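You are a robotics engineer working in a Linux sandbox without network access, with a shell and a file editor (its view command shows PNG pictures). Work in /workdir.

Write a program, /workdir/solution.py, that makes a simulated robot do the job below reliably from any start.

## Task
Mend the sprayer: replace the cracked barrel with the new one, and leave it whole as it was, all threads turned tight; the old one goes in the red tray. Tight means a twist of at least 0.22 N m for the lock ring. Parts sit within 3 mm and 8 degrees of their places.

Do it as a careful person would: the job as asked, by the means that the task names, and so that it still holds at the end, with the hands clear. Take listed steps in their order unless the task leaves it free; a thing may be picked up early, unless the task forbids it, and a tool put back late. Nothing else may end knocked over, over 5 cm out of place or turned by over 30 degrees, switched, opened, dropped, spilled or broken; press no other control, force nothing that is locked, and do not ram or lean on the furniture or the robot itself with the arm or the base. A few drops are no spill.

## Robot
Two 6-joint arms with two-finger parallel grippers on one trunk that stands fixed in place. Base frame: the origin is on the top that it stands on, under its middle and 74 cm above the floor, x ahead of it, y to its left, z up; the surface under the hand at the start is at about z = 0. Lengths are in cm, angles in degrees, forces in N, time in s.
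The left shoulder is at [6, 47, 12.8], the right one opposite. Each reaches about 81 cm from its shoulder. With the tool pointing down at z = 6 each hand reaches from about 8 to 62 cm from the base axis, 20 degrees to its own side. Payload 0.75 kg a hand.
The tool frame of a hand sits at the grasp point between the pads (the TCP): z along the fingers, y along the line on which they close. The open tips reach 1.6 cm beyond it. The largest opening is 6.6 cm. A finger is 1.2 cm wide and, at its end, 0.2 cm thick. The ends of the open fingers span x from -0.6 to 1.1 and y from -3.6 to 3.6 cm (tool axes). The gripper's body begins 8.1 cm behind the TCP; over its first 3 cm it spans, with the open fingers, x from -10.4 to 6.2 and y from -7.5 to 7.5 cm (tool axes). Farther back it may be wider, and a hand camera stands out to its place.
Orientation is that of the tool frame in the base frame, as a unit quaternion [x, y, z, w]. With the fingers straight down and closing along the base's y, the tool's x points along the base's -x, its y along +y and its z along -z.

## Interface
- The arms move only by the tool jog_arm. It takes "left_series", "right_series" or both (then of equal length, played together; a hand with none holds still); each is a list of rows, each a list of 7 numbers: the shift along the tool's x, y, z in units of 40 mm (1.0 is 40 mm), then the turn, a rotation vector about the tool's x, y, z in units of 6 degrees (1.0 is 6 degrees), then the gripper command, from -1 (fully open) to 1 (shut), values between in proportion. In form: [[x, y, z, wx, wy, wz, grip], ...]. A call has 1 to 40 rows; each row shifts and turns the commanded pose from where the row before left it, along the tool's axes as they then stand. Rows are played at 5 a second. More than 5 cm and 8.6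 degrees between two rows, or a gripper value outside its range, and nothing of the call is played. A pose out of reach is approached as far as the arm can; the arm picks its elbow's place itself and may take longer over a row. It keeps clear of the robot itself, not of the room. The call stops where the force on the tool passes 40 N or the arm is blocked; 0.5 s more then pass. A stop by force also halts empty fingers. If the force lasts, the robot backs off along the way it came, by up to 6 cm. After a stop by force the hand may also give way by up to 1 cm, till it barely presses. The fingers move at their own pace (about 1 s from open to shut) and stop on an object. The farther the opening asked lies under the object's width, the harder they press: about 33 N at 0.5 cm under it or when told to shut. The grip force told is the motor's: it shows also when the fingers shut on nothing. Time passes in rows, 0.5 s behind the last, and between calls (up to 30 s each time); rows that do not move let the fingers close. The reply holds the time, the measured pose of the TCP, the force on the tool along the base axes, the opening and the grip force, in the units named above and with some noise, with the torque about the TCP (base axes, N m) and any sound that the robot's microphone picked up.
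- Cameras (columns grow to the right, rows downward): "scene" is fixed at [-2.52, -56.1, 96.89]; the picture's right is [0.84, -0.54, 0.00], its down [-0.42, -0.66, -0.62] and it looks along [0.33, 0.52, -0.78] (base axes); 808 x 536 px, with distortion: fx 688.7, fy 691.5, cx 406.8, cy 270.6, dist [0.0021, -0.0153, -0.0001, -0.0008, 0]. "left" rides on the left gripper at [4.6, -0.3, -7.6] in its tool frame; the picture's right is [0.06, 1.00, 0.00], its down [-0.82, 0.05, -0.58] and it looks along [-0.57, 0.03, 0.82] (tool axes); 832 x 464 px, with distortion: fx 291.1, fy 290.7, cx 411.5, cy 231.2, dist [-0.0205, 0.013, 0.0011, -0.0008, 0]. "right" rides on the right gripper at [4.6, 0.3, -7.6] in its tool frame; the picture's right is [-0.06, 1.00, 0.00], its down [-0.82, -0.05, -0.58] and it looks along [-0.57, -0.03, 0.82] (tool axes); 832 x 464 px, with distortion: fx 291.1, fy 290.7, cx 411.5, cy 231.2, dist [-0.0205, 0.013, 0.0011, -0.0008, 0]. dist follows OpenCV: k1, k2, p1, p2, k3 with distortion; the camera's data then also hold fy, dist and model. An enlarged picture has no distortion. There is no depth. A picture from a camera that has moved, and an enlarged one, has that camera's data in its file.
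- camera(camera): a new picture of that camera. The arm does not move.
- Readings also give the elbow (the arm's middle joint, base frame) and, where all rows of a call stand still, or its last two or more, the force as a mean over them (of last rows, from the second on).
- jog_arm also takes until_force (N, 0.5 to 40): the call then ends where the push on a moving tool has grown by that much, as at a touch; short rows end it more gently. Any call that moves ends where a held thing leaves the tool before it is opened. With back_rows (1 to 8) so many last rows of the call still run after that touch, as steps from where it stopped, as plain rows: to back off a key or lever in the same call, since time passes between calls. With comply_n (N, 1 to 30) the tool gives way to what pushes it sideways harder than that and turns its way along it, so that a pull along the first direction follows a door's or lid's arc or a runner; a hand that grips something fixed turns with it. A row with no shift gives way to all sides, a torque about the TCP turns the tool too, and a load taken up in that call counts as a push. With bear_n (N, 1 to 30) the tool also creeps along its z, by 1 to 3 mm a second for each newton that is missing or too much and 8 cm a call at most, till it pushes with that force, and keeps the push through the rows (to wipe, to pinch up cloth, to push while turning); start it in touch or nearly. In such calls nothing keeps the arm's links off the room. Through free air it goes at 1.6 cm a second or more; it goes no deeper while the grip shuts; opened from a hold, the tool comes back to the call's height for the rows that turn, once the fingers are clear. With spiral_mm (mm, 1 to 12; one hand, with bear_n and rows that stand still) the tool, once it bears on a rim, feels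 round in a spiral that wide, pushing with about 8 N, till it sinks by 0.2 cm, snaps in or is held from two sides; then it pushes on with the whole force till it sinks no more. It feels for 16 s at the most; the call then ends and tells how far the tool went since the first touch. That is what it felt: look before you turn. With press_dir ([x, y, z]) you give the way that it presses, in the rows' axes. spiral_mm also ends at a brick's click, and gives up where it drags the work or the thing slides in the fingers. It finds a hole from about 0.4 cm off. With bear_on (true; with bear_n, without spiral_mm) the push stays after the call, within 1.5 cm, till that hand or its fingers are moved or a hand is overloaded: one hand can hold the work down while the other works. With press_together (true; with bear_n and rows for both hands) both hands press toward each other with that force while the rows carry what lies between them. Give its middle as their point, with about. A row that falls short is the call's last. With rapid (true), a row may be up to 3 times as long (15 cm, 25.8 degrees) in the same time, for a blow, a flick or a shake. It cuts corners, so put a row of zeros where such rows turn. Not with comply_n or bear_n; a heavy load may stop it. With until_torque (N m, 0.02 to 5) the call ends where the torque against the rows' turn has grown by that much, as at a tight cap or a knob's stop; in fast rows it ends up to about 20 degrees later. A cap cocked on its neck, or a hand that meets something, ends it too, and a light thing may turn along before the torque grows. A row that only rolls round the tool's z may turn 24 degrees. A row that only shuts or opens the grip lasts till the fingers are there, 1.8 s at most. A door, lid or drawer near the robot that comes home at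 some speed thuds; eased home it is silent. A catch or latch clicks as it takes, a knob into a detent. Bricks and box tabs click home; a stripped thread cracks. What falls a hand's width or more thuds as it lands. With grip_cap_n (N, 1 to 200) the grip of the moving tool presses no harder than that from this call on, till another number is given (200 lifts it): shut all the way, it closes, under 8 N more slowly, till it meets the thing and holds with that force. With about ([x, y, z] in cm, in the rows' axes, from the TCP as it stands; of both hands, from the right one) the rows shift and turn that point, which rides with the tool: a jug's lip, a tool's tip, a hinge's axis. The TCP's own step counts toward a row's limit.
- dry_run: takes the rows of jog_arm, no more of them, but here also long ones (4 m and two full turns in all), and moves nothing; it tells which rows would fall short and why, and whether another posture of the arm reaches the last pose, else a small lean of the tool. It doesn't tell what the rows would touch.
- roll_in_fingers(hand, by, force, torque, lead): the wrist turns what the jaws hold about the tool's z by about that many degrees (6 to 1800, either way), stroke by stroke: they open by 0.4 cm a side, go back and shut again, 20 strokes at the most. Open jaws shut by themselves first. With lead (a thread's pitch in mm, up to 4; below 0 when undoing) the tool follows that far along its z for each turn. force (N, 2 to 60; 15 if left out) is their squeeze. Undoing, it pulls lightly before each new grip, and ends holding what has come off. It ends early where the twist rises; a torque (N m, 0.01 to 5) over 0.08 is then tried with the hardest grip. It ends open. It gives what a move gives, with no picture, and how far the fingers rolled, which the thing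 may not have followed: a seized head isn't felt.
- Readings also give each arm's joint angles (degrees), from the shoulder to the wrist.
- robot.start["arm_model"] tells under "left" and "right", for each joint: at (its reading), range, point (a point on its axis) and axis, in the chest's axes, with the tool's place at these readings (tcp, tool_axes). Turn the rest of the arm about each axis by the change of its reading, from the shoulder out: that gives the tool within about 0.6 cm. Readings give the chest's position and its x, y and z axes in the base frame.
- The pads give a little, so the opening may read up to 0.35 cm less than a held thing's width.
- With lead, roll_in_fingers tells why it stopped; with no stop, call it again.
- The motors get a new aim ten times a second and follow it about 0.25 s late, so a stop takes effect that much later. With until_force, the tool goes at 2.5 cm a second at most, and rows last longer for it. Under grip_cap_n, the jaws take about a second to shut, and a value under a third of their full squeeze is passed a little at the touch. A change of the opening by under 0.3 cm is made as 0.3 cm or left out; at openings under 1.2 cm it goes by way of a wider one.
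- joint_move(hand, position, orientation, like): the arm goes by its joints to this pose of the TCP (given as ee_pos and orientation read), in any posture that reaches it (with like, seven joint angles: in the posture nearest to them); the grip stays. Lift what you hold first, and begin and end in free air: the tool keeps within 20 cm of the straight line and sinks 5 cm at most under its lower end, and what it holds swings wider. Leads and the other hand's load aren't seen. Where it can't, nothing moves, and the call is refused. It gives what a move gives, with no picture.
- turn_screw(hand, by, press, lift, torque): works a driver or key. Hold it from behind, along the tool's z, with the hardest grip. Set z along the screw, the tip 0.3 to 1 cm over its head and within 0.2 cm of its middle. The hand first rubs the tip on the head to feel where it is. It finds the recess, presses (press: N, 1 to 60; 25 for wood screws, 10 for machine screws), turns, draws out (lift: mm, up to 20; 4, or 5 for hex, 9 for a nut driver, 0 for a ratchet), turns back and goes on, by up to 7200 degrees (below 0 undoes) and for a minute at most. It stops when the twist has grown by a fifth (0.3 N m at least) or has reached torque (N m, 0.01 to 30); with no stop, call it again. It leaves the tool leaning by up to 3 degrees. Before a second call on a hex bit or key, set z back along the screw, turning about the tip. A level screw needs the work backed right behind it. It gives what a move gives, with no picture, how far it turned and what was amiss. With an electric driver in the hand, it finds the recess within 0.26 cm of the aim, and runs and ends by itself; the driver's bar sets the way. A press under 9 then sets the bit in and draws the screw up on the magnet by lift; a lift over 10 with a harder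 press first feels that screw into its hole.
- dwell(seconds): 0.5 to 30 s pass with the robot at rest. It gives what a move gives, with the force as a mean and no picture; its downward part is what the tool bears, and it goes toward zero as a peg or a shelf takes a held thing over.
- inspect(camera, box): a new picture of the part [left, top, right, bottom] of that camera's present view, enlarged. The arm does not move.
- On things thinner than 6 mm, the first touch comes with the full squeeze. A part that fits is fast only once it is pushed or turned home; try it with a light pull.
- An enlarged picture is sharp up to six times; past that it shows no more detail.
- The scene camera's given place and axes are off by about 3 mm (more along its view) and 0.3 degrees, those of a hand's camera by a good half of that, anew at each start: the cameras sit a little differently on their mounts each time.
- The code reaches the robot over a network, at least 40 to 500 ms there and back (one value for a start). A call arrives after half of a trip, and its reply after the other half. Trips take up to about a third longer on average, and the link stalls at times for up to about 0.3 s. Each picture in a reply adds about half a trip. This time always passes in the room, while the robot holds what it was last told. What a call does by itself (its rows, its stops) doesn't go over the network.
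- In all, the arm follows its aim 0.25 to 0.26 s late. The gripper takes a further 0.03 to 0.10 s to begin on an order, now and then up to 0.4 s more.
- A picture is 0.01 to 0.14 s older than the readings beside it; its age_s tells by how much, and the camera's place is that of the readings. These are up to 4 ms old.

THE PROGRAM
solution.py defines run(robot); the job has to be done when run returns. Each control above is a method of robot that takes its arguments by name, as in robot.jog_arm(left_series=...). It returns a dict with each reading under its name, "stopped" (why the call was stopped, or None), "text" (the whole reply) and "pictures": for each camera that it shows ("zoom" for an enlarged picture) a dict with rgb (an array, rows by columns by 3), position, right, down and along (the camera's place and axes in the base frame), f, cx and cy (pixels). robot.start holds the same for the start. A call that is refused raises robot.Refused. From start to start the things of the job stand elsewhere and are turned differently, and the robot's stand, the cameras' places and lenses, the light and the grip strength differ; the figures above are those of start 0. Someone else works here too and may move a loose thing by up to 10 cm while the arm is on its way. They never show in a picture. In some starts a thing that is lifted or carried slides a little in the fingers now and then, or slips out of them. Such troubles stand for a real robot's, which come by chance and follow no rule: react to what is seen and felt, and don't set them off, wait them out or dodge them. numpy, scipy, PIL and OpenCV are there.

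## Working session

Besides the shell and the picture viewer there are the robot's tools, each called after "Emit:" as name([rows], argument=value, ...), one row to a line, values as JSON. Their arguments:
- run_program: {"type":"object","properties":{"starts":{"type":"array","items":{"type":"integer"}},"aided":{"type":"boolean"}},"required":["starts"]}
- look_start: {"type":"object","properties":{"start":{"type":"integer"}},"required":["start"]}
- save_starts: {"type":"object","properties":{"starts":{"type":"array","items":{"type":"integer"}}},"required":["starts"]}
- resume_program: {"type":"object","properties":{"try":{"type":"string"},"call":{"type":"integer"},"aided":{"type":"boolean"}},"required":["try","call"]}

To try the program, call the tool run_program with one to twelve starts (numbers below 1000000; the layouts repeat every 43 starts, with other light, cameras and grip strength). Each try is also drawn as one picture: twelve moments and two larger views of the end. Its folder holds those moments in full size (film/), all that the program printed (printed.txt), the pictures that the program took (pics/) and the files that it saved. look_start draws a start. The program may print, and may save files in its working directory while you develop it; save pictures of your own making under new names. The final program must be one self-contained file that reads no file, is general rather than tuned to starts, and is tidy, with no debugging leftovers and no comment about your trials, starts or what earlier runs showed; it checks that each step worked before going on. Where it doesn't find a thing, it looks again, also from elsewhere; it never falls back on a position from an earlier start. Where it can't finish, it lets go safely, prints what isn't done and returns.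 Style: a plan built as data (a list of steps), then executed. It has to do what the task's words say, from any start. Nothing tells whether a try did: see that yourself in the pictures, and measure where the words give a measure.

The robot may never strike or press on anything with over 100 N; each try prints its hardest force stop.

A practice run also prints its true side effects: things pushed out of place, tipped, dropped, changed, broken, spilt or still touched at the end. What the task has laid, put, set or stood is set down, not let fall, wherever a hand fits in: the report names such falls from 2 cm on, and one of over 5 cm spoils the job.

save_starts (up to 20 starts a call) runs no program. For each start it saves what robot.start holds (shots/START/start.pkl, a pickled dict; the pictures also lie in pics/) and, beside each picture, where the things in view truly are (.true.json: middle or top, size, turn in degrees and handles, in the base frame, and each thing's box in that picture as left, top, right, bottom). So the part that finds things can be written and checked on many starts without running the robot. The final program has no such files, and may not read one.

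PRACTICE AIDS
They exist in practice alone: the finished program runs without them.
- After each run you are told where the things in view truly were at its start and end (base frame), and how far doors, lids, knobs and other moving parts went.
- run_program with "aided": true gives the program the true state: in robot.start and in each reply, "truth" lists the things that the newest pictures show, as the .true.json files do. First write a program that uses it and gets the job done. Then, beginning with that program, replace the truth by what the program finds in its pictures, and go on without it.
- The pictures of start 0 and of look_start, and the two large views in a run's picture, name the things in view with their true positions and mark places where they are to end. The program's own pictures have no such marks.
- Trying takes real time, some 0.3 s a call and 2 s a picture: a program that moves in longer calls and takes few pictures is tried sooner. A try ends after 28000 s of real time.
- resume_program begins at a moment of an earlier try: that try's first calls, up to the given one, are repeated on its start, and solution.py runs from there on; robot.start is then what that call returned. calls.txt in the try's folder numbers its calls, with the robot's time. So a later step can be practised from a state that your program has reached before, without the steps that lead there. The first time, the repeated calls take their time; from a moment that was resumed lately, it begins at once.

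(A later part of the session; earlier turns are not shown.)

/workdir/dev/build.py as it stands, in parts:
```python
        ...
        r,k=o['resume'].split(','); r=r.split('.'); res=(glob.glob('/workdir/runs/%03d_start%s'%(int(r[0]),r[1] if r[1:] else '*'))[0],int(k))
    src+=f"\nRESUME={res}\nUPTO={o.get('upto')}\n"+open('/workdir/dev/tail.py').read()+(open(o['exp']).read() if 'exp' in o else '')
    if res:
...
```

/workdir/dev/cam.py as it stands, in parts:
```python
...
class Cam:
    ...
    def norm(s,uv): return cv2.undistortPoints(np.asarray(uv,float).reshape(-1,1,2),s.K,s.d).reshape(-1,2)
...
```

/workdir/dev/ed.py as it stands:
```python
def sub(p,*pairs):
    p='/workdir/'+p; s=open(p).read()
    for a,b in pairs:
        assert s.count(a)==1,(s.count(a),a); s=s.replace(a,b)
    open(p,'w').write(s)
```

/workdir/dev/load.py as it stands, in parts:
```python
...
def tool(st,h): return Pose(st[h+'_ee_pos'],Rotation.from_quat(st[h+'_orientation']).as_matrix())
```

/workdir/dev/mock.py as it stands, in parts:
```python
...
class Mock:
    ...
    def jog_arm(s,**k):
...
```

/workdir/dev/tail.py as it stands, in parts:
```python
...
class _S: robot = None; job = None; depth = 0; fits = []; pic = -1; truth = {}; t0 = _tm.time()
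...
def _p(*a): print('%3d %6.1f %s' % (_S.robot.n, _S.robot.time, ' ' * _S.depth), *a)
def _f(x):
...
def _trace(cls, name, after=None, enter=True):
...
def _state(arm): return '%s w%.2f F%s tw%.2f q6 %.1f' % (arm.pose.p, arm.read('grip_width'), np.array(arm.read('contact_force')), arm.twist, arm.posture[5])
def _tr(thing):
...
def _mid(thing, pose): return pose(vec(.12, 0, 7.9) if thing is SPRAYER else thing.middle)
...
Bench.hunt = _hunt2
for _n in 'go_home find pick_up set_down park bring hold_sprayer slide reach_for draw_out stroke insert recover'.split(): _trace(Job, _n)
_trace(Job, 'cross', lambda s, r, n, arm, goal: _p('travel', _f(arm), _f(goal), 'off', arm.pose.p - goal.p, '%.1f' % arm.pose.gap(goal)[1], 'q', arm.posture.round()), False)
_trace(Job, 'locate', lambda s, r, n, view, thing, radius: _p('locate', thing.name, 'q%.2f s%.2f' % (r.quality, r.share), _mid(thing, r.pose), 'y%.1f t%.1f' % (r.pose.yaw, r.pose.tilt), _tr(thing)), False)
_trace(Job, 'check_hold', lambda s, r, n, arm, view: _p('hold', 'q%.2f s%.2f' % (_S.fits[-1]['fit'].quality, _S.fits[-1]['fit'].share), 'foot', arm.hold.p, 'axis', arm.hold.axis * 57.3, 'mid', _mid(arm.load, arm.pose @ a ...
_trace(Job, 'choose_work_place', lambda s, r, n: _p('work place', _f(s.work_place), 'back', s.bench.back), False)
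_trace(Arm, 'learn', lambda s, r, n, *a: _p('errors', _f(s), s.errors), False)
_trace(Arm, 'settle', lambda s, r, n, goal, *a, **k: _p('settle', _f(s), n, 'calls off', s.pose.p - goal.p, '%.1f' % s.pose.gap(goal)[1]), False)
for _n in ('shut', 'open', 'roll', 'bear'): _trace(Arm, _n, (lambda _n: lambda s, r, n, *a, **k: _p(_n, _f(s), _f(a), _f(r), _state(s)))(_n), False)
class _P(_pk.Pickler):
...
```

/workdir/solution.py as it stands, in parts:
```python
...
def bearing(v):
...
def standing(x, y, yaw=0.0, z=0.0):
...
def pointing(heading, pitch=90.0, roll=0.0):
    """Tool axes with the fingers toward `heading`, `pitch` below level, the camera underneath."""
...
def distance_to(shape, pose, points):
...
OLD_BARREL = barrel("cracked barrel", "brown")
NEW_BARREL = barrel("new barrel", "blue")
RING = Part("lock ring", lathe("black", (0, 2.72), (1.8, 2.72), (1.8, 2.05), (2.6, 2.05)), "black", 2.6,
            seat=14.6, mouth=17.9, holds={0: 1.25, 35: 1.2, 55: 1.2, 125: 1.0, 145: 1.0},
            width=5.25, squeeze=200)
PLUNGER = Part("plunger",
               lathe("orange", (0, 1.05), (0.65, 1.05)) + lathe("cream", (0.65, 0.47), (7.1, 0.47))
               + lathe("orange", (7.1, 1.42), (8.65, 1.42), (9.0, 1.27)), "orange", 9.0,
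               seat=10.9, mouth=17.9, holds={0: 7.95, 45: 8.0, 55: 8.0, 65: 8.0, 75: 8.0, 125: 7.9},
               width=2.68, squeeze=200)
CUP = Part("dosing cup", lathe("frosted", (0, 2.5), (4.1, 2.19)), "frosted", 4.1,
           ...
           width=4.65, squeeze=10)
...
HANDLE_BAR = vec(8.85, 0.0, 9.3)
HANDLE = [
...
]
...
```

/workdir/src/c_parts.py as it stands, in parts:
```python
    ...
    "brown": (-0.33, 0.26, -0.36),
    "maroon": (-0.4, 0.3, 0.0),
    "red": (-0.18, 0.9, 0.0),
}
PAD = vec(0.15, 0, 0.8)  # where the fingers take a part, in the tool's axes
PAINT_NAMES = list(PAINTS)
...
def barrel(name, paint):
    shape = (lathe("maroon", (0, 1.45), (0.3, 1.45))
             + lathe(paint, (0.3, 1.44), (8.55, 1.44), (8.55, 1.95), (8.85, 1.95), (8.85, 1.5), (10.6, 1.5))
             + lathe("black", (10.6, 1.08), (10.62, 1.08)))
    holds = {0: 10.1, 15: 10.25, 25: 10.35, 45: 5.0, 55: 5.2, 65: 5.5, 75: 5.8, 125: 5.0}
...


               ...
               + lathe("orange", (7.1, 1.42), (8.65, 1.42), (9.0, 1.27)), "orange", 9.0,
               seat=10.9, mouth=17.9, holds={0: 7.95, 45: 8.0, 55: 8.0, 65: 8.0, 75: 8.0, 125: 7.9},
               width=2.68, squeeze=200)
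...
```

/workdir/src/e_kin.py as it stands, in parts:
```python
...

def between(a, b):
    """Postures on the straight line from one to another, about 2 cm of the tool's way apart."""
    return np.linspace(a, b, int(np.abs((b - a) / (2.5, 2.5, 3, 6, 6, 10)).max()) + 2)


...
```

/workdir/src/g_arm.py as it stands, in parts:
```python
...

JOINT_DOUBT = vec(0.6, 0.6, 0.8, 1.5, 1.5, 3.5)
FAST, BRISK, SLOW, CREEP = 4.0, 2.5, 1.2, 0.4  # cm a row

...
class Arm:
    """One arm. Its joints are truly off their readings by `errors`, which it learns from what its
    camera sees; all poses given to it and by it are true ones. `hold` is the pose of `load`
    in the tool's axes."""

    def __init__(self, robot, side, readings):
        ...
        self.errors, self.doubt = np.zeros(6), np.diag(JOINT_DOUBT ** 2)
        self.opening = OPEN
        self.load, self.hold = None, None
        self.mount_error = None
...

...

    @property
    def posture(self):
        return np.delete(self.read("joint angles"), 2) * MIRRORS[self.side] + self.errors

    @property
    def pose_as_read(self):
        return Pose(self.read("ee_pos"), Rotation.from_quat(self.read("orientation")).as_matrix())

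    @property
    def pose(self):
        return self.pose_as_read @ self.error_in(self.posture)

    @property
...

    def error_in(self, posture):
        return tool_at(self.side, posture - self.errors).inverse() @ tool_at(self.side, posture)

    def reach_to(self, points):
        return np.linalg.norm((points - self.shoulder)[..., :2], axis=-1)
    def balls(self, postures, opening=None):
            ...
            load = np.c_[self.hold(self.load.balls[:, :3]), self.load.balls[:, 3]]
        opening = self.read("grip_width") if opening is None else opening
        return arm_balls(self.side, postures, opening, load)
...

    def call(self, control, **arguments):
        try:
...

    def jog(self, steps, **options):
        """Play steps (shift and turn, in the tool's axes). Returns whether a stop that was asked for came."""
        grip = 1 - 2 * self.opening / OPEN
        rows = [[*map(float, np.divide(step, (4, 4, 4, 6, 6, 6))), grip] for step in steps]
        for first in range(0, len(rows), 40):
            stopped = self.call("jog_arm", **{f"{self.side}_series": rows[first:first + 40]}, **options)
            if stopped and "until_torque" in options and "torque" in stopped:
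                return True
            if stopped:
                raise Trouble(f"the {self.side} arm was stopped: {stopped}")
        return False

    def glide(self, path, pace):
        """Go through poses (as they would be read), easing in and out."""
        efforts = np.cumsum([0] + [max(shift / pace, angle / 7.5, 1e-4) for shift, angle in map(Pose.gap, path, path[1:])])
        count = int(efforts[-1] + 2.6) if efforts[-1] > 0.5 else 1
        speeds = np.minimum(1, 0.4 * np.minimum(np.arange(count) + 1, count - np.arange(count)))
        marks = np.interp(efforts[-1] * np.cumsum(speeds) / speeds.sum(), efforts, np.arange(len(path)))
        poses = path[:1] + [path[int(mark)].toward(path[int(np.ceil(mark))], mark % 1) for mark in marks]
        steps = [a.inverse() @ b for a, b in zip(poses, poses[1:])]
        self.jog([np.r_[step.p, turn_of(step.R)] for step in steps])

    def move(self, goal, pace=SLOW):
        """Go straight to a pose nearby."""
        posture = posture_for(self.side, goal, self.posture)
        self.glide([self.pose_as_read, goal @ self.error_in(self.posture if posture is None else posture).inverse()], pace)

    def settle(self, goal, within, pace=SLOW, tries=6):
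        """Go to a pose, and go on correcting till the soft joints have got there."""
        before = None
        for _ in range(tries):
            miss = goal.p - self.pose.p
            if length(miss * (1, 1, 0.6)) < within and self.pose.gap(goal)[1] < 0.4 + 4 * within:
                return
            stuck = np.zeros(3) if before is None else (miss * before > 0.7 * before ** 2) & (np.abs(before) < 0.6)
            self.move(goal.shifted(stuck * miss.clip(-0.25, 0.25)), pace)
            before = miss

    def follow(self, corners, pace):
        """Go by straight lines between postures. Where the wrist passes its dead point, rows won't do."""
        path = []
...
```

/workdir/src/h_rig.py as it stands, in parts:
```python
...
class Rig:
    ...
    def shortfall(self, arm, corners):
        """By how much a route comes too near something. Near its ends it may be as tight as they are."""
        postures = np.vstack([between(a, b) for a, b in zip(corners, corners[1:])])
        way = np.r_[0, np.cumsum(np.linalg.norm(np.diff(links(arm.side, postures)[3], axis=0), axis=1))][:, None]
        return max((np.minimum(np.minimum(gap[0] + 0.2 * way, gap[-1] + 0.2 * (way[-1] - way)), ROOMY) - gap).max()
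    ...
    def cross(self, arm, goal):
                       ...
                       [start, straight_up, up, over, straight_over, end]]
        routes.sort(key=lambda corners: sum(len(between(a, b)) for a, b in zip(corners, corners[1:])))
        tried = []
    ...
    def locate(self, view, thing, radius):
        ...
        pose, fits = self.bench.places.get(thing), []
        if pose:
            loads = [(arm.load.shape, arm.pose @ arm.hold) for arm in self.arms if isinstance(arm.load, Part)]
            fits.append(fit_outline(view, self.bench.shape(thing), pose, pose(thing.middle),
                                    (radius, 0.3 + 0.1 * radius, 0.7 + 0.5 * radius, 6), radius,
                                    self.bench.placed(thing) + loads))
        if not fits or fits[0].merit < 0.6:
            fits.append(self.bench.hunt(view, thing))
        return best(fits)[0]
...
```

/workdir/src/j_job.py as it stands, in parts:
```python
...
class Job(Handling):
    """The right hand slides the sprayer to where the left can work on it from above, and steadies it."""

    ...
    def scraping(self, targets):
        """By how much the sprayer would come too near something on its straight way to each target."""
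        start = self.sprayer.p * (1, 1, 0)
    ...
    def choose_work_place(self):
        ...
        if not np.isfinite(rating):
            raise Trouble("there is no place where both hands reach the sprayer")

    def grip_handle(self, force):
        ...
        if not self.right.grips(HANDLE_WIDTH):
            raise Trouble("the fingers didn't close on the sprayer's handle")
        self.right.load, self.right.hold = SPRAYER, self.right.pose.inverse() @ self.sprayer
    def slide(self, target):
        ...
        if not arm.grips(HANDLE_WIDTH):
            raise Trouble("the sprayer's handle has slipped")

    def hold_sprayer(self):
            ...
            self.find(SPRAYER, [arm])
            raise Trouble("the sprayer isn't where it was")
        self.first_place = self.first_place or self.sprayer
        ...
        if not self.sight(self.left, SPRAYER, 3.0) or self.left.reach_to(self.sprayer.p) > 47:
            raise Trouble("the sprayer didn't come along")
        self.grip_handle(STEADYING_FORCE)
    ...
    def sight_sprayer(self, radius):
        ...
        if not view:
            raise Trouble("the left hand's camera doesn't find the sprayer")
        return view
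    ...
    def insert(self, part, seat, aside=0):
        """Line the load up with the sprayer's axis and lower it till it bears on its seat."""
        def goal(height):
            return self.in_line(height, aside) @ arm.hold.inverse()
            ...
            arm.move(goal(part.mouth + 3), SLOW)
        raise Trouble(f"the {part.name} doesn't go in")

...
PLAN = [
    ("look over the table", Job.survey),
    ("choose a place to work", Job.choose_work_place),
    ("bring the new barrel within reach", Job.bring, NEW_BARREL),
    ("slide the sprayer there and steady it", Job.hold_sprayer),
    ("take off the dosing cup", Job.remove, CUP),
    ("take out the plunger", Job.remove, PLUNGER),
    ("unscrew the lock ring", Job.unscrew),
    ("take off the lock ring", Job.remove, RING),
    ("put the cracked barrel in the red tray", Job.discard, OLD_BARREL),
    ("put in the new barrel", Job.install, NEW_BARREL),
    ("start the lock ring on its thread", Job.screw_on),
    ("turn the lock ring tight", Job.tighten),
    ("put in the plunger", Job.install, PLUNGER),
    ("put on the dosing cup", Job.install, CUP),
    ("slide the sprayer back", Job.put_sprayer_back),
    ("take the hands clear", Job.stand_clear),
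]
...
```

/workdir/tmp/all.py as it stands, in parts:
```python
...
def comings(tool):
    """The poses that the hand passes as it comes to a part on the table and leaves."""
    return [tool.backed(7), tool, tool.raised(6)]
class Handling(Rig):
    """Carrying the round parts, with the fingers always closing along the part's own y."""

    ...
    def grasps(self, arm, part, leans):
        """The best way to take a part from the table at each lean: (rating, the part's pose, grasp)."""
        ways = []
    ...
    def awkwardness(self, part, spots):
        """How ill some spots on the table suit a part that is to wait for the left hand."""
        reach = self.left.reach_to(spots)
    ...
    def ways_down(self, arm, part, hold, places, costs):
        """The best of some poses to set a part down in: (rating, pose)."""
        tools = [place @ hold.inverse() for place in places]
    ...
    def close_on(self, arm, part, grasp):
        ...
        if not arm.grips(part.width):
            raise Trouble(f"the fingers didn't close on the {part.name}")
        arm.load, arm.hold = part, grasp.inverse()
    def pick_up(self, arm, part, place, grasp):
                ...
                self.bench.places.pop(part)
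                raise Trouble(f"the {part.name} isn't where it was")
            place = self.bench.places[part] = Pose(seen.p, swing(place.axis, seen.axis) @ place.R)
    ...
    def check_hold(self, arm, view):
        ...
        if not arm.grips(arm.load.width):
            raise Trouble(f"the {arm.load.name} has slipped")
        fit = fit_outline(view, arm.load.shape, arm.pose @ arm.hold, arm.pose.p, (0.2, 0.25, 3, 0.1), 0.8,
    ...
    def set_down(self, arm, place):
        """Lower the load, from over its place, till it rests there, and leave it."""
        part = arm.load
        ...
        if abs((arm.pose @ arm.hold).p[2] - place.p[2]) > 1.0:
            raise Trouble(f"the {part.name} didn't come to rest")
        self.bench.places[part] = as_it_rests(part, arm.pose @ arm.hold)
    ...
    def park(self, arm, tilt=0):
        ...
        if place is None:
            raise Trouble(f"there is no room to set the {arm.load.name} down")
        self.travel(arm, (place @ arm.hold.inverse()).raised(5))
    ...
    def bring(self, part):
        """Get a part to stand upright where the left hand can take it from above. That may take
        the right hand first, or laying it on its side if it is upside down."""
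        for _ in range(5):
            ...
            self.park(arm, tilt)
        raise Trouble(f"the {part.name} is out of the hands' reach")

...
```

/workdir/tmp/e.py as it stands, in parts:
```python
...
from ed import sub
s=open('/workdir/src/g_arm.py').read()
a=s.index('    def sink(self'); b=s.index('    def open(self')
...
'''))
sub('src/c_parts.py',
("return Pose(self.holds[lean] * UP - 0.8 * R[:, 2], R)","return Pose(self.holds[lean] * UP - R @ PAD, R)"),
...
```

```bash
cd /workdir; cp -r src tmp/src_016; cat > tmp/e1.py <<'EOF'
import sys; sys.path.insert(0,'/workdir/dev')
from ed import sub
sub('src/c_parts.py',
('''    "maroon": (-0.4, 0.3, 0.0),
''','''    "maroon": (-0.4, 0.3, 0.0),
    "dark blue": (-0.6, -0.2, 0.25),
    "dark brown": (-0.6, 0.2, -0.25),
'''),
('''lathe("maroon", (0, 1.45), (0.3, 1.45))''','''lathe("maroon", (0, 1.33), (0.3, 1.33))'''),
('''lathe("black", (10.6, 1.08), (10.62, 1.08)))''','''lathe("dark " + paint, (10.6, 1.1), (10.62, 1.1)))'''),
('''holds={0: 7.95, 45: 8.0,''','''holds={0: 8.2, 45: 8.0,'''),
)
sub('src/g_arm.py',
('''JOINT_DOUBT = vec(0.6, 0.6, 0.8, 1.5, 1.5, 3.5)
''','''JOINT_DOUBT = vec(0.6, 0.6, 0.8, 1.5, 1.5, 3.5)  # how far a joint may be off its reading
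JOINT_PLAY = vec(0.12, 0.48, 0.4, 0.1, 0.16, 0.12)  # how far it trails its command
'''),
('''    camera sees; all poses given to it and by it are true ones. `hold` is the pose of `load`
    in the tool's axes."""''','''    camera sees; all poses given to it and by it are true ones. `slack` is where each joint stands
    in its play, and `hold` the pose of `load` in the tool's axes."""'''),
('''        self.opening = OPEN
        self.load, self.hold''','''        self.slack = np.zeros(6)
        self.opening = OPEN
        self.load, self.hold'''),
('''    @property
    def twist(self):''','''    @property
    def load_pose(self):
        return self.pose @ self.hold

    @property
    def holds_part(self):
        return isinstance(self.load, Part) and self.read("grip_width") > 0.5

    @property
    def twist(self):'''),
('''    def error_in(self, posture):
        return tool_at(self.side, posture - self.errors).inverse() @ tool_at(self.side, posture)

''',''),
('''        return self.pose_as_read @ self.error_in(self.posture)
''','''        error = tool_at(self.side, self.posture - self.errors).inverse() @ tool_at(self.side, self.posture)
        return self.pose_as_read @ error
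'''),
)
s=open('/workdir/src/g_arm.py').read()
s=s[:s.index('    def call(self, control')]+'''    def jog(self, steps, **options):
        """Play steps (shift and turn, in the tool's axes). Returns whether a torque stop that was asked for came."""
        grip = 1 - 2 * self.opening / OPEN
        rows = [[*map(float, np.divide(step, (4, 4, 4, 6, 6, 6))), grip] for step in steps]
        for first in range(0, len(rows), 40):
            before = self.posture
            try:
                reply = self.robot.jog_arm(**{f"{self.side}_series": rows[first:first + 40]}, **options)
            except self.robot.Refused as refusal:
                raise Trouble(f"a move of the {self.side} arm was refused: {refusal}")
            self.readings.update(reply)
            moved, stopped = self.posture - before, reply["stopped"]
            self.slack = np.where(np.abs(moved) > 0.15, np.sign(moved) * JOINT_PLAY, self.slack)
            if stopped and "until_torque" in options and "torque" in stopped:
                return True
            if stopped and "spiral_mm" not in options:
                raise Trouble(f"the {self.side} arm was stopped: {stopped}")
        return False

    def glide(self, path, pace):
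        """Go through a row of poses, the first being where the hand is, easing in and out."""
        efforts = np.cumsum([0] + [max(shift / pace, angle / 7.5, 1e-4) for shift, angle in map(Pose.gap, path, path[1:])])
        count = int(efforts[-1] + 2.6) if efforts[-1] > 0.5 else 1
        speeds = np.minimum(1, 0.4 * np.minimum(np.arange(count) + 1, count - np.arange(count)))
        marks = np.interp(efforts[-1] * np.cumsum(speeds) / speeds.sum(), efforts, np.arange(len(path)))
        poses = path[:1] + [path[int(mark)].toward(path[int(np.ceil(mark))], mark % 1) for mark in marks]
        steps = [a.inverse() @ b for a, b in zip(poses, poses[1:])]
        self.jog([np.r_[step.p, turn_of(step.R)] for step in steps])

    def pass_through(self, postures, pace):
        self.glide([tool_at(self.side, posture - self.errors) for posture in postures], pace)

    def follow(self, corners, pace):
        """Go by straight lines between postures."""
        self.pass_through(along_corners(corners), pace)
        self.slack = np.sign(corners[-1] - corners[-2]) * JOINT_PLAY

    def move(self, goal, pace=SLOW):
        """Go straight to a pose nearby. Joints that turn back first take up their play."""
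        start, end = (posture_for(self.side, pose, self.posture) for pose in (self.pose, goal))
        if start is None or end is None:
            return self.glide([self.pose, goal], pace)
        change = end - start
        take_up = (np.abs(change) > 0.3 * JOINT_PLAY) * (np.sign(change) * JOINT_PLAY - self.slack)
        self.slack = (self.slack + change + take_up).clip(-JOINT_PLAY, JOINT_PLAY)
        self.pass_through([start, start + take_up, end + take_up], pace)

    def settle(self, goal, within):
        """Go to a pose, and go on correcting till the soft joints have got there."""
        for _ in range(4):
            if length((goal.p - self.pose.p) * (1, 1, 0.7)) < within and self.pose.gap(goal)[1] < 0.4 + 4 * within:
                return
            self.move(goal)

    def roll(self, angle, rate=20.0, **options):
        count = max(1, int(np.ceil(abs(angle) / rate)))
        return self.jog([(0, 0, 0, 0, 0, angle / count)] * count, **options)

    def bear(self, force, seconds, way, **options):
        """Creep one way for so long, pushing no harder than `force`. Returns how far the hand went."""
        start = self.pose
        self.jog([np.zeros(6)] * int(5 * seconds), bear_n=force, press_dir=(way @ start.R).tolist(), **options)
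        return float((self.pose.p - start.p) @ way)

    def sink(self, depth, force, way=-UP):
        """Go down till something bears the hand, by about `depth` at the most."""
        self.move(self.pose.shifted(0.35 * way))
        while depth > 0:
            seconds = np.clip(1.0 + depth / (0.4 * force), 1.2, 4.0)
            gone = self.bear(force, seconds, way)
            depth -= gone
            if gone < 0.08 * force * seconds:
                return

    def open(self, opening=OPEN):
        self.opening = opening
        self.jog([np.zeros(6)])

    def shut(self, force):
        self.opening = 0.0
        self.jog([np.zeros(6)] * 2, grip_cap_n=force)

    def grips(self, width):
        return abs(self.read("grip_width") - width) < 0.3
'''
open('/workdir/src/g_arm.py','w').write(s)
sub('src/e_kin.py',
('''def between(a, b):
    """Postures on the straight line from one to another, about 2 cm of the tool's way apart."""
    return np.linspace(a, b, int(np.abs((b - a) / (2.5, 2.5, 3, 6, 6, 10)).max()) + 2)
''','''def along_corners(corners):
    """Postures on the straight lines from each corner to the next, about 2 cm of the tool's way apart."""
    return np.vstack([np.linspace(a, b, int(np.abs((b - a) / (2.5, 2.5, 3, 6, 6, 10)).max()) + 2)
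                      for a, b in zip(corners, corners[1:])])
'''))
sub('src/h_rig.py',
('''        postures = np.vstack([between(a, b) for a, b in zip(corners, corners[1:])])
''','''        postures = along_corners(corners)
'''),
('''key=lambda corners: sum(len(between(a, b)) for a, b in zip(corners, corners[1:])))''','''key=lambda corners: len(along_corners(corners)))'''),
('''        if pose:
            loads = [(arm.load.shape, arm.pose @ arm.hold) for arm in self.arms if isinstance(arm.load, Part)]
            fits.append(fit_outline(view, self.bench.shape(thing), pose, pose(thing.middle),
                                    (radius, 0.3 + 0.1 * radius, 0.7 + 0.5 * radius, 6), radius,
                                    self.bench.placed(thing) + loads))
        if not fits or fits[0].merit < 0.6:
''','''        others = self.bench.placed(thing) + [(arm.load.shape, arm.load_pose) for arm in self.arms if arm.holds_part]
        for swivel in (0, 8, -8) if pose else ():
            fits.append(fit_outline(view, self.bench.shape(thing), pose.turned(swivel), pose(thing.middle),
                                    (radius, 0.3 + 0.1 * radius, 0.7 + 0.5 * radius, 6), radius, others))
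            if fits[-1].quality > 0.8 or isinstance(thing, Part):
                break
        if not fits or best(fits)[0].merit < 0.6:
'''))
EOF
python3 tmp/e1.py
cat > src/i_handling.py <<'EOF'


# ---------------------------------------------------------------- picking up and setting down

HANDY = 2.5  # the most awkwardness of a spot where a part is left to wait
HANDLE_OPENING = 5.0


def comings(tool):
    """The poses that the hand passes as it comes to a part on the table and leaves."""
    return [tool.backed(7), tool, tool.raised(6)]


def opening_for(part):
    return min(OPEN, part.width + 3.0)


def best_way(ways):
    return max(ways, key=lambda way: way[0], default=(-np.inf, None))


class Handling(Rig):
    """Carrying the round parts, with the fingers always closing along the part's own y."""

    work_place = None

    def grasps(self, arm, part, leans):
        """The best way to take a part from the table at each lean: (rating, the part's pose, grasp)."""
        ways = []
        for lean, roll in itertools.product(leans, (0, 180)):
            grasp = part.grasp(lean, roll)
            angles = [angle for angle in range(-180, 180, 15) if lean or not roll]
            places = [self.bench.places[part].turned(angle) for angle in angles]
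            able = [k for k, place in enumerate(places) if abs(place.R[2, 1]) < 0.1 and (place @ grasp).axis[2] < -0.2]
            ratings = self.rate(arm, [comings(places[k] @ grasp) for k in able], [part], opening_for(part))
            ratings += [0.6 * (angles[k] == 0) - lean / 100 for k in able]
            if able and np.isfinite(ratings.max()):
                ways.append((ratings.max(), places[able[ratings.argmax()]], grasp))
        return sorted(ways, key=lambda way: -way[0])

    def awkwardness(self, part, spots):
        """How ill some spots on the table suit a part that is to wait for the left hand."""
        reach = self.left.reach_to(spots)
        work, sprayer = (np.linalg.norm((spots - pose.p)[:, :2], axis=1) for pose in (self.work_place, self.sprayer))
        crowd = np.minimum(self.bench.distances(spots + 9 * UP, [part]), self.bench.distances(spots, [part]) + 3)
        return (0.03 * work + 0.25 * (reach - 46).clip(0) + 0.25 * (25 - reach).clip(0)
                + 0.25 * (18 - np.minimum(work, sprayer)).clip(0) + 0.25 * (11 - crowd).clip(0)
                + 0.08 * (10 - spots[:, 0]).clip(0))

    def ways_down(self, arm, part, hold, places, costs):
        """The best of some poses to set a part down in: (rating, pose)."""
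        tools = [place @ hold.inverse() for place in places]
        ratings = self.rate(arm, [comings(tool) for tool in tools], [part], opening_for(part)) - costs
        return ratings.max(), places[ratings.argmax()]

    def parking(self, arm, part, hold):
        """Where on the bare table an arm can best leave a part: (rating, pose). It is left upright,
        or on its side if the fingers came from its foot."""
        spots = GRID[::2, ::2].reshape(-1, 3)
        bare = self.bench.bare_within[cells(spots)]
        able = (bare > part.radius + 1) & (self.bench.distances(spots, [part]) > part.radius + 3)
        able &= arm.reach_to(spots) < 57 + 20 * length(hold.axis[:2])
        spots = spots[able]
        awkwardness = self.awkwardness(part, spots)
        costs = awkwardness + (awkwardness > 0.9 * HANDY) + 0.3 * (part.radius + 4 - bare[able]).clip(0)
        tilt = 0 if hold.axis[2] < 0 else 90 * np.sign(hold.R[2, 0])
        order = np.argsort(costs)
        for first in range(0, min(len(order), 400), 20):
            cases = list(itertools.product(order[first:first + 20], range(0, 360, 30)))
            way = self.ways_down(arm, part, hold, [part.resting(*spots[k, :2], tilt, yaw) for k, yaw in cases],
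                                 costs[[k for k, _ in cases]])
            if np.isfinite(way[0]):
                return way
        return -np.inf, None

    def close_on(self, arm, part, grasp):
        arm.shut(part.squeeze)
        if arm.read("grip_width") > part.width + 0.3 and grasp.axis[2] < -0.8:
            arm.open(opening_for(part))
            arm.settle(arm.pose.raised(0.35), 0.15)
            arm.shut(part.squeeze)
        if not arm.grips(part.width):
            raise Trouble(f"the fingers didn't close on the {part.name}")
        arm.hold = grasp.inverse()

    def pick_up(self, arm, part, place, grasp):
        self.bench.places[part] = place
        arm.opening = opening_for(part)
        self.travel(arm, (place @ grasp).backed(7))
        for radius, back in ((3.0, 2.5), (0.8, 0.0)):
            if not self.sight(arm, part, radius):
                self.bench.places.pop(part)
            seen = self.bench.places.get(part)
            if not seen or length(seen.p - place.p) > 4 or angle_between(seen.axis, place.axis) > 25:
                raise Trouble(f"the {part.name} isn't where it was")
            place = self.bench.places[part] = Pose(seen.p, swing(place.axis, seen.axis) @ place.R)
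            goal = (place @ grasp).backed(back)
            arm.move(goal.backed(1.0))
            arm.settle(goal, 0.2 + 0.1 * back)
        self.close_on(arm, part, grasp)
        self.bench.places.pop(part)
        arm.load = part
        arm.move(arm.pose.raised(4))

    def take_for(self, part, destination):
        """Pick a part up with the arm and the grasp that best suit `destination`, which rates
        an arm and its hold as `parking` does. Returns that arm."""
        ways = [(rating + destination(arm, part, grasp.inverse())[0] - 5 * bool(arm.load) - 3 * (grasp.axis[2] > 0),
                 (arm, place, grasp))
                for arm in self.arms for rating, place, grasp in self.grasps(arm, part, part.holds)[:5]]
        rating, way = best_way(ways)
        if not np.isfinite(rating):
            self.bench.places.pop(part)
            raise Trouble(f"the {part.name} is out of the hands' reach")
        if way[0].load is SPRAYER:
            self.let_go_of_sprayer()
        self.pick_up(way[0], part, *way[1:])
        return way[0]

    def check_hold(self, arm, view):
        """See how the load now sits in the fingers: it may have swung or slid between them."""
        if not arm.holds_part:
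            raise Trouble(f"the {arm.load.name} has slipped")
        fits, step = [], 70 / arm.load.height
        for drop, swung in itertools.product((0, 0.9), (0, step, -step, 2 * step, -2 * step)):
            guess = (arm.pose @ Pose(PAD, turn([0, swung / 2, 0])) @ Pose(-PAD) @ arm.hold).raised(-drop)
            fits.append(fit_outline(view, arm.load.shape, guess, arm.pose(PAD), (0.3, 0.35, 4, 0.1), 0.8,
                                    self.bench.placed()))
            fits[-1].merit -= 0.04 * (len(fits) > 1)
            if fits[-1].quality > 0.85:
                break
        if best(fits)[0]:
            arm.hold = arm.pose.inverse() @ best(fits)[0].pose

    def set_down(self, arm, place):
        """Lower the load, from over its place, till it rests there, and leave it."""
        part = arm.load
        arm.settle((place @ arm.hold.inverse()).raised(1.3), 0.4)
        arm.sink(3.0, 3.0)
        if not arm.holds_part or abs(arm.load_pose.p[2] - place.p[2]) > 1.2:
            raise Trouble(f"the {part.name} didn't come to rest")
        self.bench.places[part] = as_it_rests(part, arm.load_pose)
        arm.load = None
        arm.open(opening_for(part))
        arm.move(arm.pose.backed(6))
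        if not self.sight(arm, part, 1.5):
            self.bench.places.pop(part)

    def park(self, arm):
        place = self.parking(arm, arm.load, arm.hold)[1]
        if place is None:
            raise Trouble(f"there is no room to set the {arm.load.name} down")
        self.travel(arm, (place @ arm.hold.inverse()).raised(4))
        self.check_hold(arm, self.view(arm))
        self.set_down(arm, place)

    def is_at_hand(self, part):
        place = self.bench.places[part]
        return (place.tilt < 10 and bool(self.grasps(self.left, part, [0]))
                and (self.right.load is SPRAYER or self.awkwardness(part, place.p[None])[0] < HANDY))

    def bring(self, part):
        """Get a part to stand upright where the left hand can take it from above. That may take
        the right hand first, or laying it on its side if it is upside down."""
        for _ in range(5):
            if part not in self.bench.places:
                self.find(part)
            if self.is_at_hand(part):
                return
            self.park(self.take_for(part, self.parking))
        raise Trouble(f"the {part.name} doesn't get within the left hand's reach")

    def let_go_of_sprayer(self):
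        self.right.load = None
        self.right.open(HANDLE_OPENING)
        self.right.move(self.right.pose.backed(7))
EOF
```

```text
(no output)
```

```bash
cd /workdir; cat > tmp/e2.py <<'EOF'
import sys; sys.path.insert(0,'/workdir/dev')
from ed import sub
sub('src/i_handling.py',
('''        fits, step = [], 70 / arm.load.height
        for drop, swung in itertools.product((0, 0.9), (0, step, -step, 2 * step, -2 * step)):
            guess = (arm.pose @ Pose(PAD, turn([0, swung / 2, 0])) @ Pose(-PAD) @ arm.hold).raised(-drop)
''','''        fits, step = [], 4 + 25 / arm.load.height
        for drop, swung in itertools.product((0, 0.9), (0, step, -step, 2 * step, -2 * step)):
            guess = (arm.pose @ Pose(PAD, turn([0, swung, 0])) @ Pose(-PAD) @ arm.hold).raised(-drop)
'''))
EOF
python3 tmp/e2.py
cat > src/j_sprayer.py <<'EOF'


# ---------------------------------------------------------------- holding the sprayer

HANDLE_GRASPS = [Pose(HANDLE_BAR, pointing(180 + aside, pitch)).backed(0.2)
                 for aside in range(-75, 76, 15) for pitch in (15, 25, 35, 45)]
# What the right hand has to keep out of: the sprayer but for its bar, and the left hand turning over it.
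ROUND_THE_HANDLE = BODY + HANDLE[:2] + lathe("black", (15, 3.5), (22.5, 7.0), (22.5, 11.0), (45, 11.0))


class Holding(Handling):
    """The right hand slides the sprayer to where the left can work on it from above, and steadies it."""

    first_place = None

    def survey(self):
        for arm in self.arms:
            self.go_home(arm)
        self.overlook(SPRAYER, TRAY, NEW_BARREL)
        for arm in (self.right, self.left):
            self.find(SPRAYER, [arm])
        self.find(TRAY, [self.left])
        self.find(NEW_BARREL)
        self.overlook()

    def room_for_sprayer(self, spots, but=()):
        return np.minimum(self.bench.free_within[cells(spots)] + 0.5,
                          self.bench.distances(spots + UP, [SPRAYER, *but])) - SPRAYER.radius

    def scraping(self, targets):
        """By how much the sprayer would come too near something on its straight way to each target."""
        start = self.sprayer.p * (1, 1, 0)
        way = start + np.linspace(0, 1, 16)[:, None, None] * (targets - start)
        room = self.room_for_sprayer(way, [NEW_BARREL] * (self.work_place is None))
        wanted = np.minimum(2.0, room[0] + 0.2 * np.linalg.norm(way - start, axis=2))
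        return (wanted - room).max(axis=0).clip(0)

    def rate_handle_grasps(self, target, but=()):
        arm, rows = self.right, []
        for grasp in HANDLE_GRASPS:
            rows.append([(self.sprayer @ grasp).backed(7)]
                        + [self.sprayer.toward(target, share) @ grasp for share in np.linspace(0, 1, 5)])
        ratings = self.rate(arm, rows, [SPRAYER, *but], HANDLE_OPENING)
        for k in np.flatnonzero(np.isfinite(ratings)):
            balls = arm.balls(postures_for(arm.side, rows[k])[-1], HANDLE_OPENING)[0]
            gaps = distance_to(ROUND_THE_HANDLE, target, balls[:, :3]) - balls[:, 3]
            room = min(gaps[:10].min() + 1.5, gaps[10:].min())
            ratings[k] += (min(room, ROOMY) - ROOMY if room > 1 else -np.inf) - abs(HANDLE_GRASPS[k].axis[1])
        return ratings

    def choose_work_place(self):
        """The first choice is made before the new barrel is moved out of the way, and so ignores it."""
        spots = np.vstack([self.sprayer.p * (1, 1, 0), GRID[::2, ::2].reshape(-1, 3)])
        reach = self.left.reach_to(spots)
        headroom = np.minimum(self.bench.distances(spots + 27 * UP, [SPRAYER]), self.bench.room_at(spots + 27 * UP))
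        spots = spots[(reach > 28) & (reach < 45.5) & (headroom > 13)]
        costs = (0.1 * np.linalg.norm(spots - self.sprayer.p, axis=1) + 2 * self.scraping(spots)
                 + 0.4 * (self.left.reach_to(spots) - 41).clip(0))
        ways = []
        for k in np.argsort(costs)[:60]:
            if best_way(ways)[0] > ROOMY - 1 - costs[k]:
                break
            target = standing(*spots[k, :2], self.sprayer.yaw)
            ratings = self.rate_handle_grasps(target, [NEW_BARREL] * (self.work_place is None))
            ways.append((ratings.max() - costs[k], target))
        if not np.isfinite(best_way(ways)[0]):
            raise Trouble("there is no place where both hands reach the sprayer")
        self.work_place = best_way(ways)[1]

    def grip_handle(self):
        self.right.shut(200)
        if not self.right.grips(HANDLE_WIDTH):
            raise Trouble("the fingers didn't close on the sprayer's handle")
        self.right.load = SPRAYER

    def slide(self, target):
        arm = self.right
        start, before = arm.pose, self.sprayer
        end = start.shifted((target - before.p) * (1, 1, 0))
        legs = int(start.gap(end)[0] / 5) + 1
        for share in np.arange(1, legs + 1) / legs:
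            arm.move(start.toward(end, share))
            self.bench.places[SPRAYER] = before.shifted((arm.pose.p - start.p) * (1, 1, 0))
            if not arm.grips(HANDLE_WIDTH):
                raise Trouble("the sprayer's handle has slipped")

    def sight_sprayer(self, radius):
        view = self.sight(self.left, SPRAYER, radius)
        if not view:
            raise Trouble("the left hand's camera doesn't find the sprayer")
        return view

    def stand_afresh(self):
        """Let the sprayer come to rest on its foot under the left hand's camera, and grip it as it stands."""
        self.right.open(HANDLE_OPENING)
        self.sight_sprayer(3.0)
        self.grip_handle()

    def hold_sprayer(self):
        arm = self.right
        if arm.load is SPRAYER:
            return
        self.go_home(self.left)
        self.overlook()
        self.choose_work_place()
        planned = self.sprayer
        grasp = HANDLE_GRASPS[self.rate_handle_grasps(self.work_place).argmax()]
        arm.opening = HANDLE_OPENING
        self.travel(arm, (planned @ grasp).backed(7))
        if not self.sight(arm, SPRAYER, 3.0) or np.greater(self.sprayer.gap(planned), (3.0, 15)).any():
            raise Trouble("the sprayer isn't where it was")
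        self.first_place = self.first_place or self.sprayer
        arm.move((self.sprayer @ grasp).backed(2.5))
        arm.settle(self.sprayer @ grasp, 0.2)
        self.grip_handle()
        self.slide(self.work_place.p)
        self.go_to_look(self.left, SPRAYER, self.sprayer(SPRAYER.middle))
        self.stand_afresh()
        if self.left.reach_to(self.sprayer.p) > 47:
            self.let_go_of_sprayer()
            raise Trouble("the sprayer didn't come along")

    def put_sprayer_back(self):
        """Slide it to where it stood, or as far as that way is still free."""
        if self.sprayer.gap(self.first_place)[0] > 2.5:
            self.hold_sprayer()
            self.go_home(self.left)
            self.overlook()
            way = np.linspace(self.sprayer.p, self.first_place.p, 20) * (1, 1, 0)
            blocked = np.flatnonzero(self.room_for_sprayer(way) < -1.5)
            self.slide(way[max(blocked[0] - 4, 0) if len(blocked) else -1])
        if self.right.load is SPRAYER:
            self.let_go_of_sprayer()
        self.find(SPRAYER, [self.right])
EOF
git mv 2>/dev/null; rm src/j_job.py
cat > src/k_job.py <<'EOF'


# ---------------------------------------------------------------- the job

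WIND, STROKE = 150, 280  # how far the wrist is wound back for a stroke of the ring, and the stroke
COCKED_BEFORE = 420  # a ring that binds before it has turned so far is cocked on its thread
TIGHT_TWIST, BINDING_TWIST = 0.33, 0.18  # N m, over the wrist's own friction
ATTEMPTS = 5


class Job(Holding):
    """Taking the pump apart and putting it together, with the left hand from above.
    Each step begins with no part in hand, and may be begun again after a mishap."""

    wound = THREAD_TURN  # how far the lock ring is on its thread

    def seat_of(self, part):
        return part.seat + (part is RING) * THREAD_PITCH * np.clip(THREAD_TURN - self.wound, 0, THREAD_TURN) / 360

    def in_line(self, height, wind=0):
        """A part's pose on the sprayer's axis: always turned the same way to it, unless the wrist is to be wound."""
        heading = bearing(self.work_place.p - self.left.shoulder) + wind
        return (self.sprayer @ Pose(height * UP)).turned(heading - (self.sprayer if wind else self.first_place).yaw)

    def load_height(self):
        return (self.sprayer.inverse() @ self.left.load_pose).p[2]

    def come_over(self, pose):
        """Bring the left hand over the sprayer and see that it stands square on its foot."""
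        self.travel(self.left, pose)
        view = self.sight_sprayer(2.0)
        if self.sprayer.tilt > 1.5 or self.sprayer.p[2] > 0.35:
            self.stand_afresh()
            view = self.sight_sprayer(1.5)
        return view

    def grip_in_sprayer(self, part, wind=0):
        """Bring the open fingers down round a part that is in the sprayer, and shut them."""
        def goal():
            return self.in_line(self.seat_of(part), wind) @ grasp

        self.hold_sprayer()
        arm, top = self.left, max(height + each.height for each, height in self.bench.fitted.items())
        grasp = part.grasp().shifted(-part.grasp().p * (1, 1, 0) * (part is RING))
        over = top + 2.4 - goal().p[2]
        arm.opening = OPEN
        self.come_over(goal().raised(over + 1.5))
        arm.move(goal().raised(over))
        self.sight_sprayer(0.8)
        arm.move(goal().raised(1.0))
        arm.settle(goal(), 0.2)
        self.close_on(arm, part, grasp)

    def leave_in_sprayer(self, part):
        self.left.load, self.bench.fitted[part] = None, self.seat_of(part)
        self.left.open()
        self.left.move(self.left.pose.raised(5))

    def lifts_out(self, part, twist=0):
        """Lift the gripped part a little, and all the way if it comes by itself. If not, let it down again."""
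        arm, start = self.left, self.left.pose
        arm.load, height = part, self.bench.fitted.pop(part)
        arm.move(start.raised(1.8).turned(twist), CREEP)
        self.check_hold(arm, self.sight_sprayer(1.5))
        if self.load_height() < height + 0.6:
            arm.move(Pose(start.p, arm.pose.R), CREEP)
            self.leave_in_sprayer(part)
            return False
        arm.move(arm.pose.shifted((part.mouth + 2.5 - self.load_height()) * self.sprayer.axis))
        return True

    def shows_seated(self, view, part):
        seat = self.sprayer @ Pose(self.seat_of(part) * UP)
        fit = fit_outline(view, part.shape, seat, seat(part.middle), (0.2, 0.3, 3, 0.1), 0.6, self.bench.placed())
        return fit.quality > 0.6 and length(fit.pose(part.middle) - seat(part.middle)) < 0.6

    def look_for(self, part):
        """Find a part that has got away: it has fallen into its seat, or else onto the table."""
        if part in self.bench.fitted or part in self.bench.places:
            return
        self.hold_sprayer()
        if self.shows_seated(self.come_over(self.in_line(part.seat).raised(6) @ part.grasp()), part):
            self.bench.fitted[part] = self.seat_of(part)
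        else:
            self.find(part)

    def draw_out(self, part):
        self.grip_in_sprayer(part)
        if not self.lifts_out(part):
            raise Trouble(f"the {part.name} sticks in the sprayer")

    def remove(self, part):
        self.look_for(part)
        if part in self.bench.fitted:
            self.draw_out(part)
            self.park(self.left)

    def turn_ring(self, angle, rate, **options):
        """Returns whether a stop on torque came."""
        start = self.left.posture[5]
        try:
            return self.left.roll(angle, rate, **options)
        finally:
            self.wound += self.left.posture[5] - start
            self.bench.fitted[RING] = self.seat_of(RING)

    def wind_back(self, sense):
        self.left.roll(-sense * WIND - self.left.posture[5])

    def unscrew(self):
        self.look_for(RING)
        while RING in self.bench.fitted:
            if self.wound < -3 * STROKE:
                self.wound = 0
                raise Trouble("the lock ring doesn't come off")
            self.grip_in_sprayer(RING, -WIND)
            self.turn_ring(-30, 3.0)
            self.turn_ring(30 - STROKE, 14.0)
            if self.wound > -60:
                self.leave_in_sprayer(RING)
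            elif self.lifts_out(RING, STROKE - 2 * WIND):
                self.wound = 0
                return self.park(self.left)
            self.wind_back(-1)

    def place_in_tray(self, arm, part, hold):
        """Where in the tray an arm can best stand a part: (rating, pose)."""
        cases = list(itertools.product((0, -1.5, 1.5), (0, -3.5, 3.5), range(0, 360, 30)))
        return self.ways_down(arm, part, hold, [self.bench.places[TRAY] @ standing(*case, TRAY_FLOOR) for case in cases],
                              [0.2 * length(case[:2]) for case in cases])

    def put_in_tray(self, arm):
        for _ in range(3):
            tray = self.bench.places[TRAY]
            rating, place = self.place_in_tray(arm, arm.load, arm.hold)
            if not np.isfinite(rating):
                break
            self.travel(arm, (place @ arm.hold.inverse()).raised(6))
            view = self.sight(arm, TRAY, 3.0)
            if not view:
                self.find(TRAY, [arm])
            elif length((self.bench.places[TRAY].p - tray.p)[:2]) < 2:
                self.check_hold(arm, view)
                return self.set_down(arm, place.shifted((self.bench.places[TRAY].p - tray.p) * (1, 1, 0)))
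        raise Trouble(f"the {arm.side} hand doesn't get to the tray")

    def is_in_tray(self, part):
        self.find(TRAY)
        self.find(part)
        middle = self.bench.places[TRAY].inverse()(self.bench.places[part](part.middle))
        return (np.abs(middle) < (3.8, 6.3, 6.8)).all()

    def discard(self, part):
        if part in self.bench.fitted:
            self.draw_out(part)
            self.put_in_tray(self.left)
        elif NEW_BARREL not in self.bench.fitted:
            self.look_for(part)
        for _ in range(3):
            if part in self.bench.fitted:
                raise Trouble(f"the {part.name} has fallen back into the sprayer")
            if self.is_in_tray(part):
                return
            self.put_in_tray(self.take_for(part, self.place_in_tray))
        raise Trouble(f"the {part.name} doesn't stay in the tray")

    def insert(self, part):
        """Line the load up with the sprayer's axis and lower it till it bears on its seat.
        Where it lands on a rim, feel round for the way in."""
        def goal(height):
            return self.in_line(height) @ arm.hold.inverse()

        arm, seat = self.left, self.seat_of(part)
        view = self.come_over(goal(part.mouth + 2.5))
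        for _ in range(3):
            self.check_hold(arm, view)
            arm.settle(goal(part.mouth + 1.8), 0.3)
            self.check_hold(arm, self.sight_sprayer(0.6))
            arm.settle(goal(part.mouth + 0.9), 0.15)
            arm.sink(self.load_height() - seat + 0.7, 4.0, -self.sprayer.axis)
            for spiral in (4, 7):
                if self.load_height() > seat + 0.45 and arm.holds_part:
                    arm.bear(5.0, 1.0, -self.sprayer.axis, spiral_mm=spiral)
                    arm.sink(self.load_height() - seat + 0.7, 4.0, -self.sprayer.axis)
            self.check_hold(arm, self.sight_sprayer(1.0))
            if abs(self.load_height() - seat) < 0.55:
                return
            arm.move(arm.pose.shifted((part.mouth + 2.5 - self.load_height()) * self.sprayer.axis))
            view = self.come_over(goal(part.mouth + 2.5))
        raise Trouble(f"the {part.name} doesn't go in")

    def install(self, part):
        self.look_for(part)
        if part in self.bench.fitted:
            return
        self.bring(part)
        self.hold_sprayer()
        rating, *way = best_way(self.grasps(self.left, part, [0]))
        if not np.isfinite(rating):
            self.let_go_of_sprayer()
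            raise Trouble(f"the right hand is in the way of the {part.name}")
        self.pick_up(self.left, part, *way)
        self.insert(part)
        self.leave_in_sprayer(part)
        view = self.sight_sprayer(0.8)
        del self.bench.fitted[part]
        self.shows_seated(view, part)
        self.bench.fitted[part] = self.seat_of(part)

    def resists(self, twist):
        """Turn the ring on by single degrees to see whether its twist rises so far."""
        for _ in range(25):
            self.turn_ring(1.0, 1.0)
            if self.left.twist > twist:
                return True
        return False

    def tightening_stroke(self, frictions):
        """Turn the ring on, pressing it onto its thread at first, later slowly. Returns whether it has come to a stop."""
        arm = self.left
        while arm.posture[5] < STROKE - WIND - 10:
            early, left = self.wound < COCKED_BEFORE, STROKE - WIND - arm.posture[5]
            if early:
                stopped = self.turn_ring(min(left, 70), 10.0, until_torque=0.14, bear_n=3.0)
            else:
                stopped = self.turn_ring(min(left, 45), 3.0, until_torque=0.12)
            friction = np.median(frictions) if frictions else 0.1
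            if not stopped and arm.twist < friction + 0.15:
                frictions.append(arm.twist)
            elif self.resists(friction + (BINDING_TWIST if early else TIGHT_TWIST)):
                return True
        return False

    def tighten(self):
        self.install(RING)
        frictions, stopped = [], False
        while not stopped and self.wound < THREAD_TURN + 2 * STROKE:
            self.wind_back(1) if frictions else None
            self.grip_in_sprayer(RING, WIND)
            stopped = self.tightening_stroke(frictions)
            self.leave_in_sprayer(RING)
        if not stopped or self.wound < COCKED_BEFORE:
            self.wound = min(self.wound, THREAD_TURN)
            self.unscrew()
            raise Trouble("the lock ring didn't run true on its thread")

    def stand_clear(self):
        for arm in self.arms:
            self.go_home(arm)

    def recover(self):
        """After a mishap: a part that is still in hand is set down, and empty fingers draw back."""
        for arm in self.arms:
            if arm.holds_part:
                over_sprayer = length((arm.load_pose.p - self.sprayer.p)[:2]) < 5
                lift = over_sprayer * arm.load.mouth + 3 - arm.load_pose.p[2]
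                arm.move(arm.pose.raised(max(lift, 0)))
                self.overlook()
                self.park(arm)
            elif arm.load is not SPRAYER or not arm.grips(HANDLE_WIDTH):
                arm.load = None
                arm.open()
                if arm.pose.p[2] < 21:
                    arm.move(arm.pose.backed(5))
        if self.right.load is not SPRAYER:
            self.find(SPRAYER)

    def give_up(self):
        for step in (self.recover, self.let_go_of_sprayer, self.stand_clear):
            try:
                if step != self.let_go_of_sprayer or self.right.load is SPRAYER:
                    step()
            except Trouble as trouble:
                print("while letting go:", trouble)


PLAN = [
    ("look over the table", Job.survey),
    ("choose a place to work", Job.choose_work_place),
    ("bring the new barrel within reach", Job.bring, NEW_BARREL),
    ("slide the sprayer there and steady it", Job.hold_sprayer),
    ("take off the dosing cup", Job.remove, CUP),
    ("take out the plunger", Job.remove, PLUNGER),
    ("unscrew the lock ring", Job.unscrew),
    ("put the cracked barrel in the red tray", Job.discard, OLD_BARREL),
    ("put in the new barrel", Job.install, NEW_BARREL),
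    ("put on the lock ring", Job.install, RING),
    ("turn the lock ring tight", Job.tighten),
    ("put in the plunger", Job.install, PLUNGER),
    ("put on the dosing cup", Job.install, CUP),
    ("slide the sprayer back", Job.put_sprayer_back),
    ("see that the cracked barrel is still in the tray", Job.discard, OLD_BARREL),
    ("take the hands clear", Job.stand_clear),
]


def carry_out(job, steps):
    for index, (name, action, *arguments) in enumerate(steps):
        for attempt in range(ATTEMPTS):
            try:
                if attempt:
                    job.recover()
                action(job, *arguments)
                break
            except Trouble as trouble:
                print(f"{name}: {trouble}")
        else:
            job.give_up()
            print("not done:", "; ".join(step[0] for step in steps[index:]))
            return
        print("done:", name)


def run(robot):
    carry_out(Job(robot), PLAN)
EOF
python3 - <<'EOF'
import sys; sys.path.insert(0,'/workdir/dev')
from ed import sub
sub('dev/tail.py',
("'go_home find pick_up set_down park bring hold_sprayer slide reach_for draw_out stroke insert recover'","'find pick_up set_down park bring slide grip_in_sprayer lifts_out insert recover look_for stand_afresh put_in_tray give_up let_go_of_sprayer'"),
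("""_trace(Job, 'check_hold', lambda s, r, n, arm, view: _p('hold', 'q%.2f s%.2f' % (_S.fits[-1]['fit'].quality, _S.fits[-1]['fit'].share), 'foot', arm.hold.p, 'axis', arm.hold.axis * 57.3, 'mid', _mid(arm.load, arm.pose @ arm.hold), _tr(arm.load)), False)
""","""def _hold(s, r, n, arm, view):
    F = [f['fit'] for f in _S.fits if f['n'] == _S.pic and f['shape'] is arm.load.shape]; b = best(F)[0]
    _p('hold', 'q%.2f s%.2f /%d' % (b.quality, b.share, len(F)), 'foot', arm.hold.p, 'axis', arm.hold.axis * 57.3, 'mid', _mid(arm.load, arm.load_pose), _tr(arm.load), 'h %.2f' % s.load_height())
_trace(Job, 'check_hold', _hold, False)
_trace(Job, 'shows_seated', lambda s, r, n, view, part: _p('seated', part.name, r, _f(_S.fits[-1]['fit']), (_S.fits[-1]['guess'].inverse() @ _S.fits[-1]['fit'].pose)(part.middle) - part.middle, _tr(part)), False)
_trace(Job, 'is_in_tray', lambda s, r, n, part: _p('in tray', r, s.bench.places[TRAY].inverse()(s.bench.places[part](part.middle))), False)
_trace(Job, 'tightening_stroke', lambda s, r, n, fr: _p('stroke', r, 'wound %.0f' % s.wound, np.array(fr)), False)
"""),
("(_n, _f(s), _f(a), _f(r), _state(s))","(_n, _f(s), _f(a[:2]), *(['spiral', k['spiral_mm']] if 'spiral_mm' in k else []), _f(r), _state(s))"),
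)
EOF
python3 dev/build.py; python3 -m pyflakes solution.py 2>/dev/null | head
```

```text
1880 lines
```

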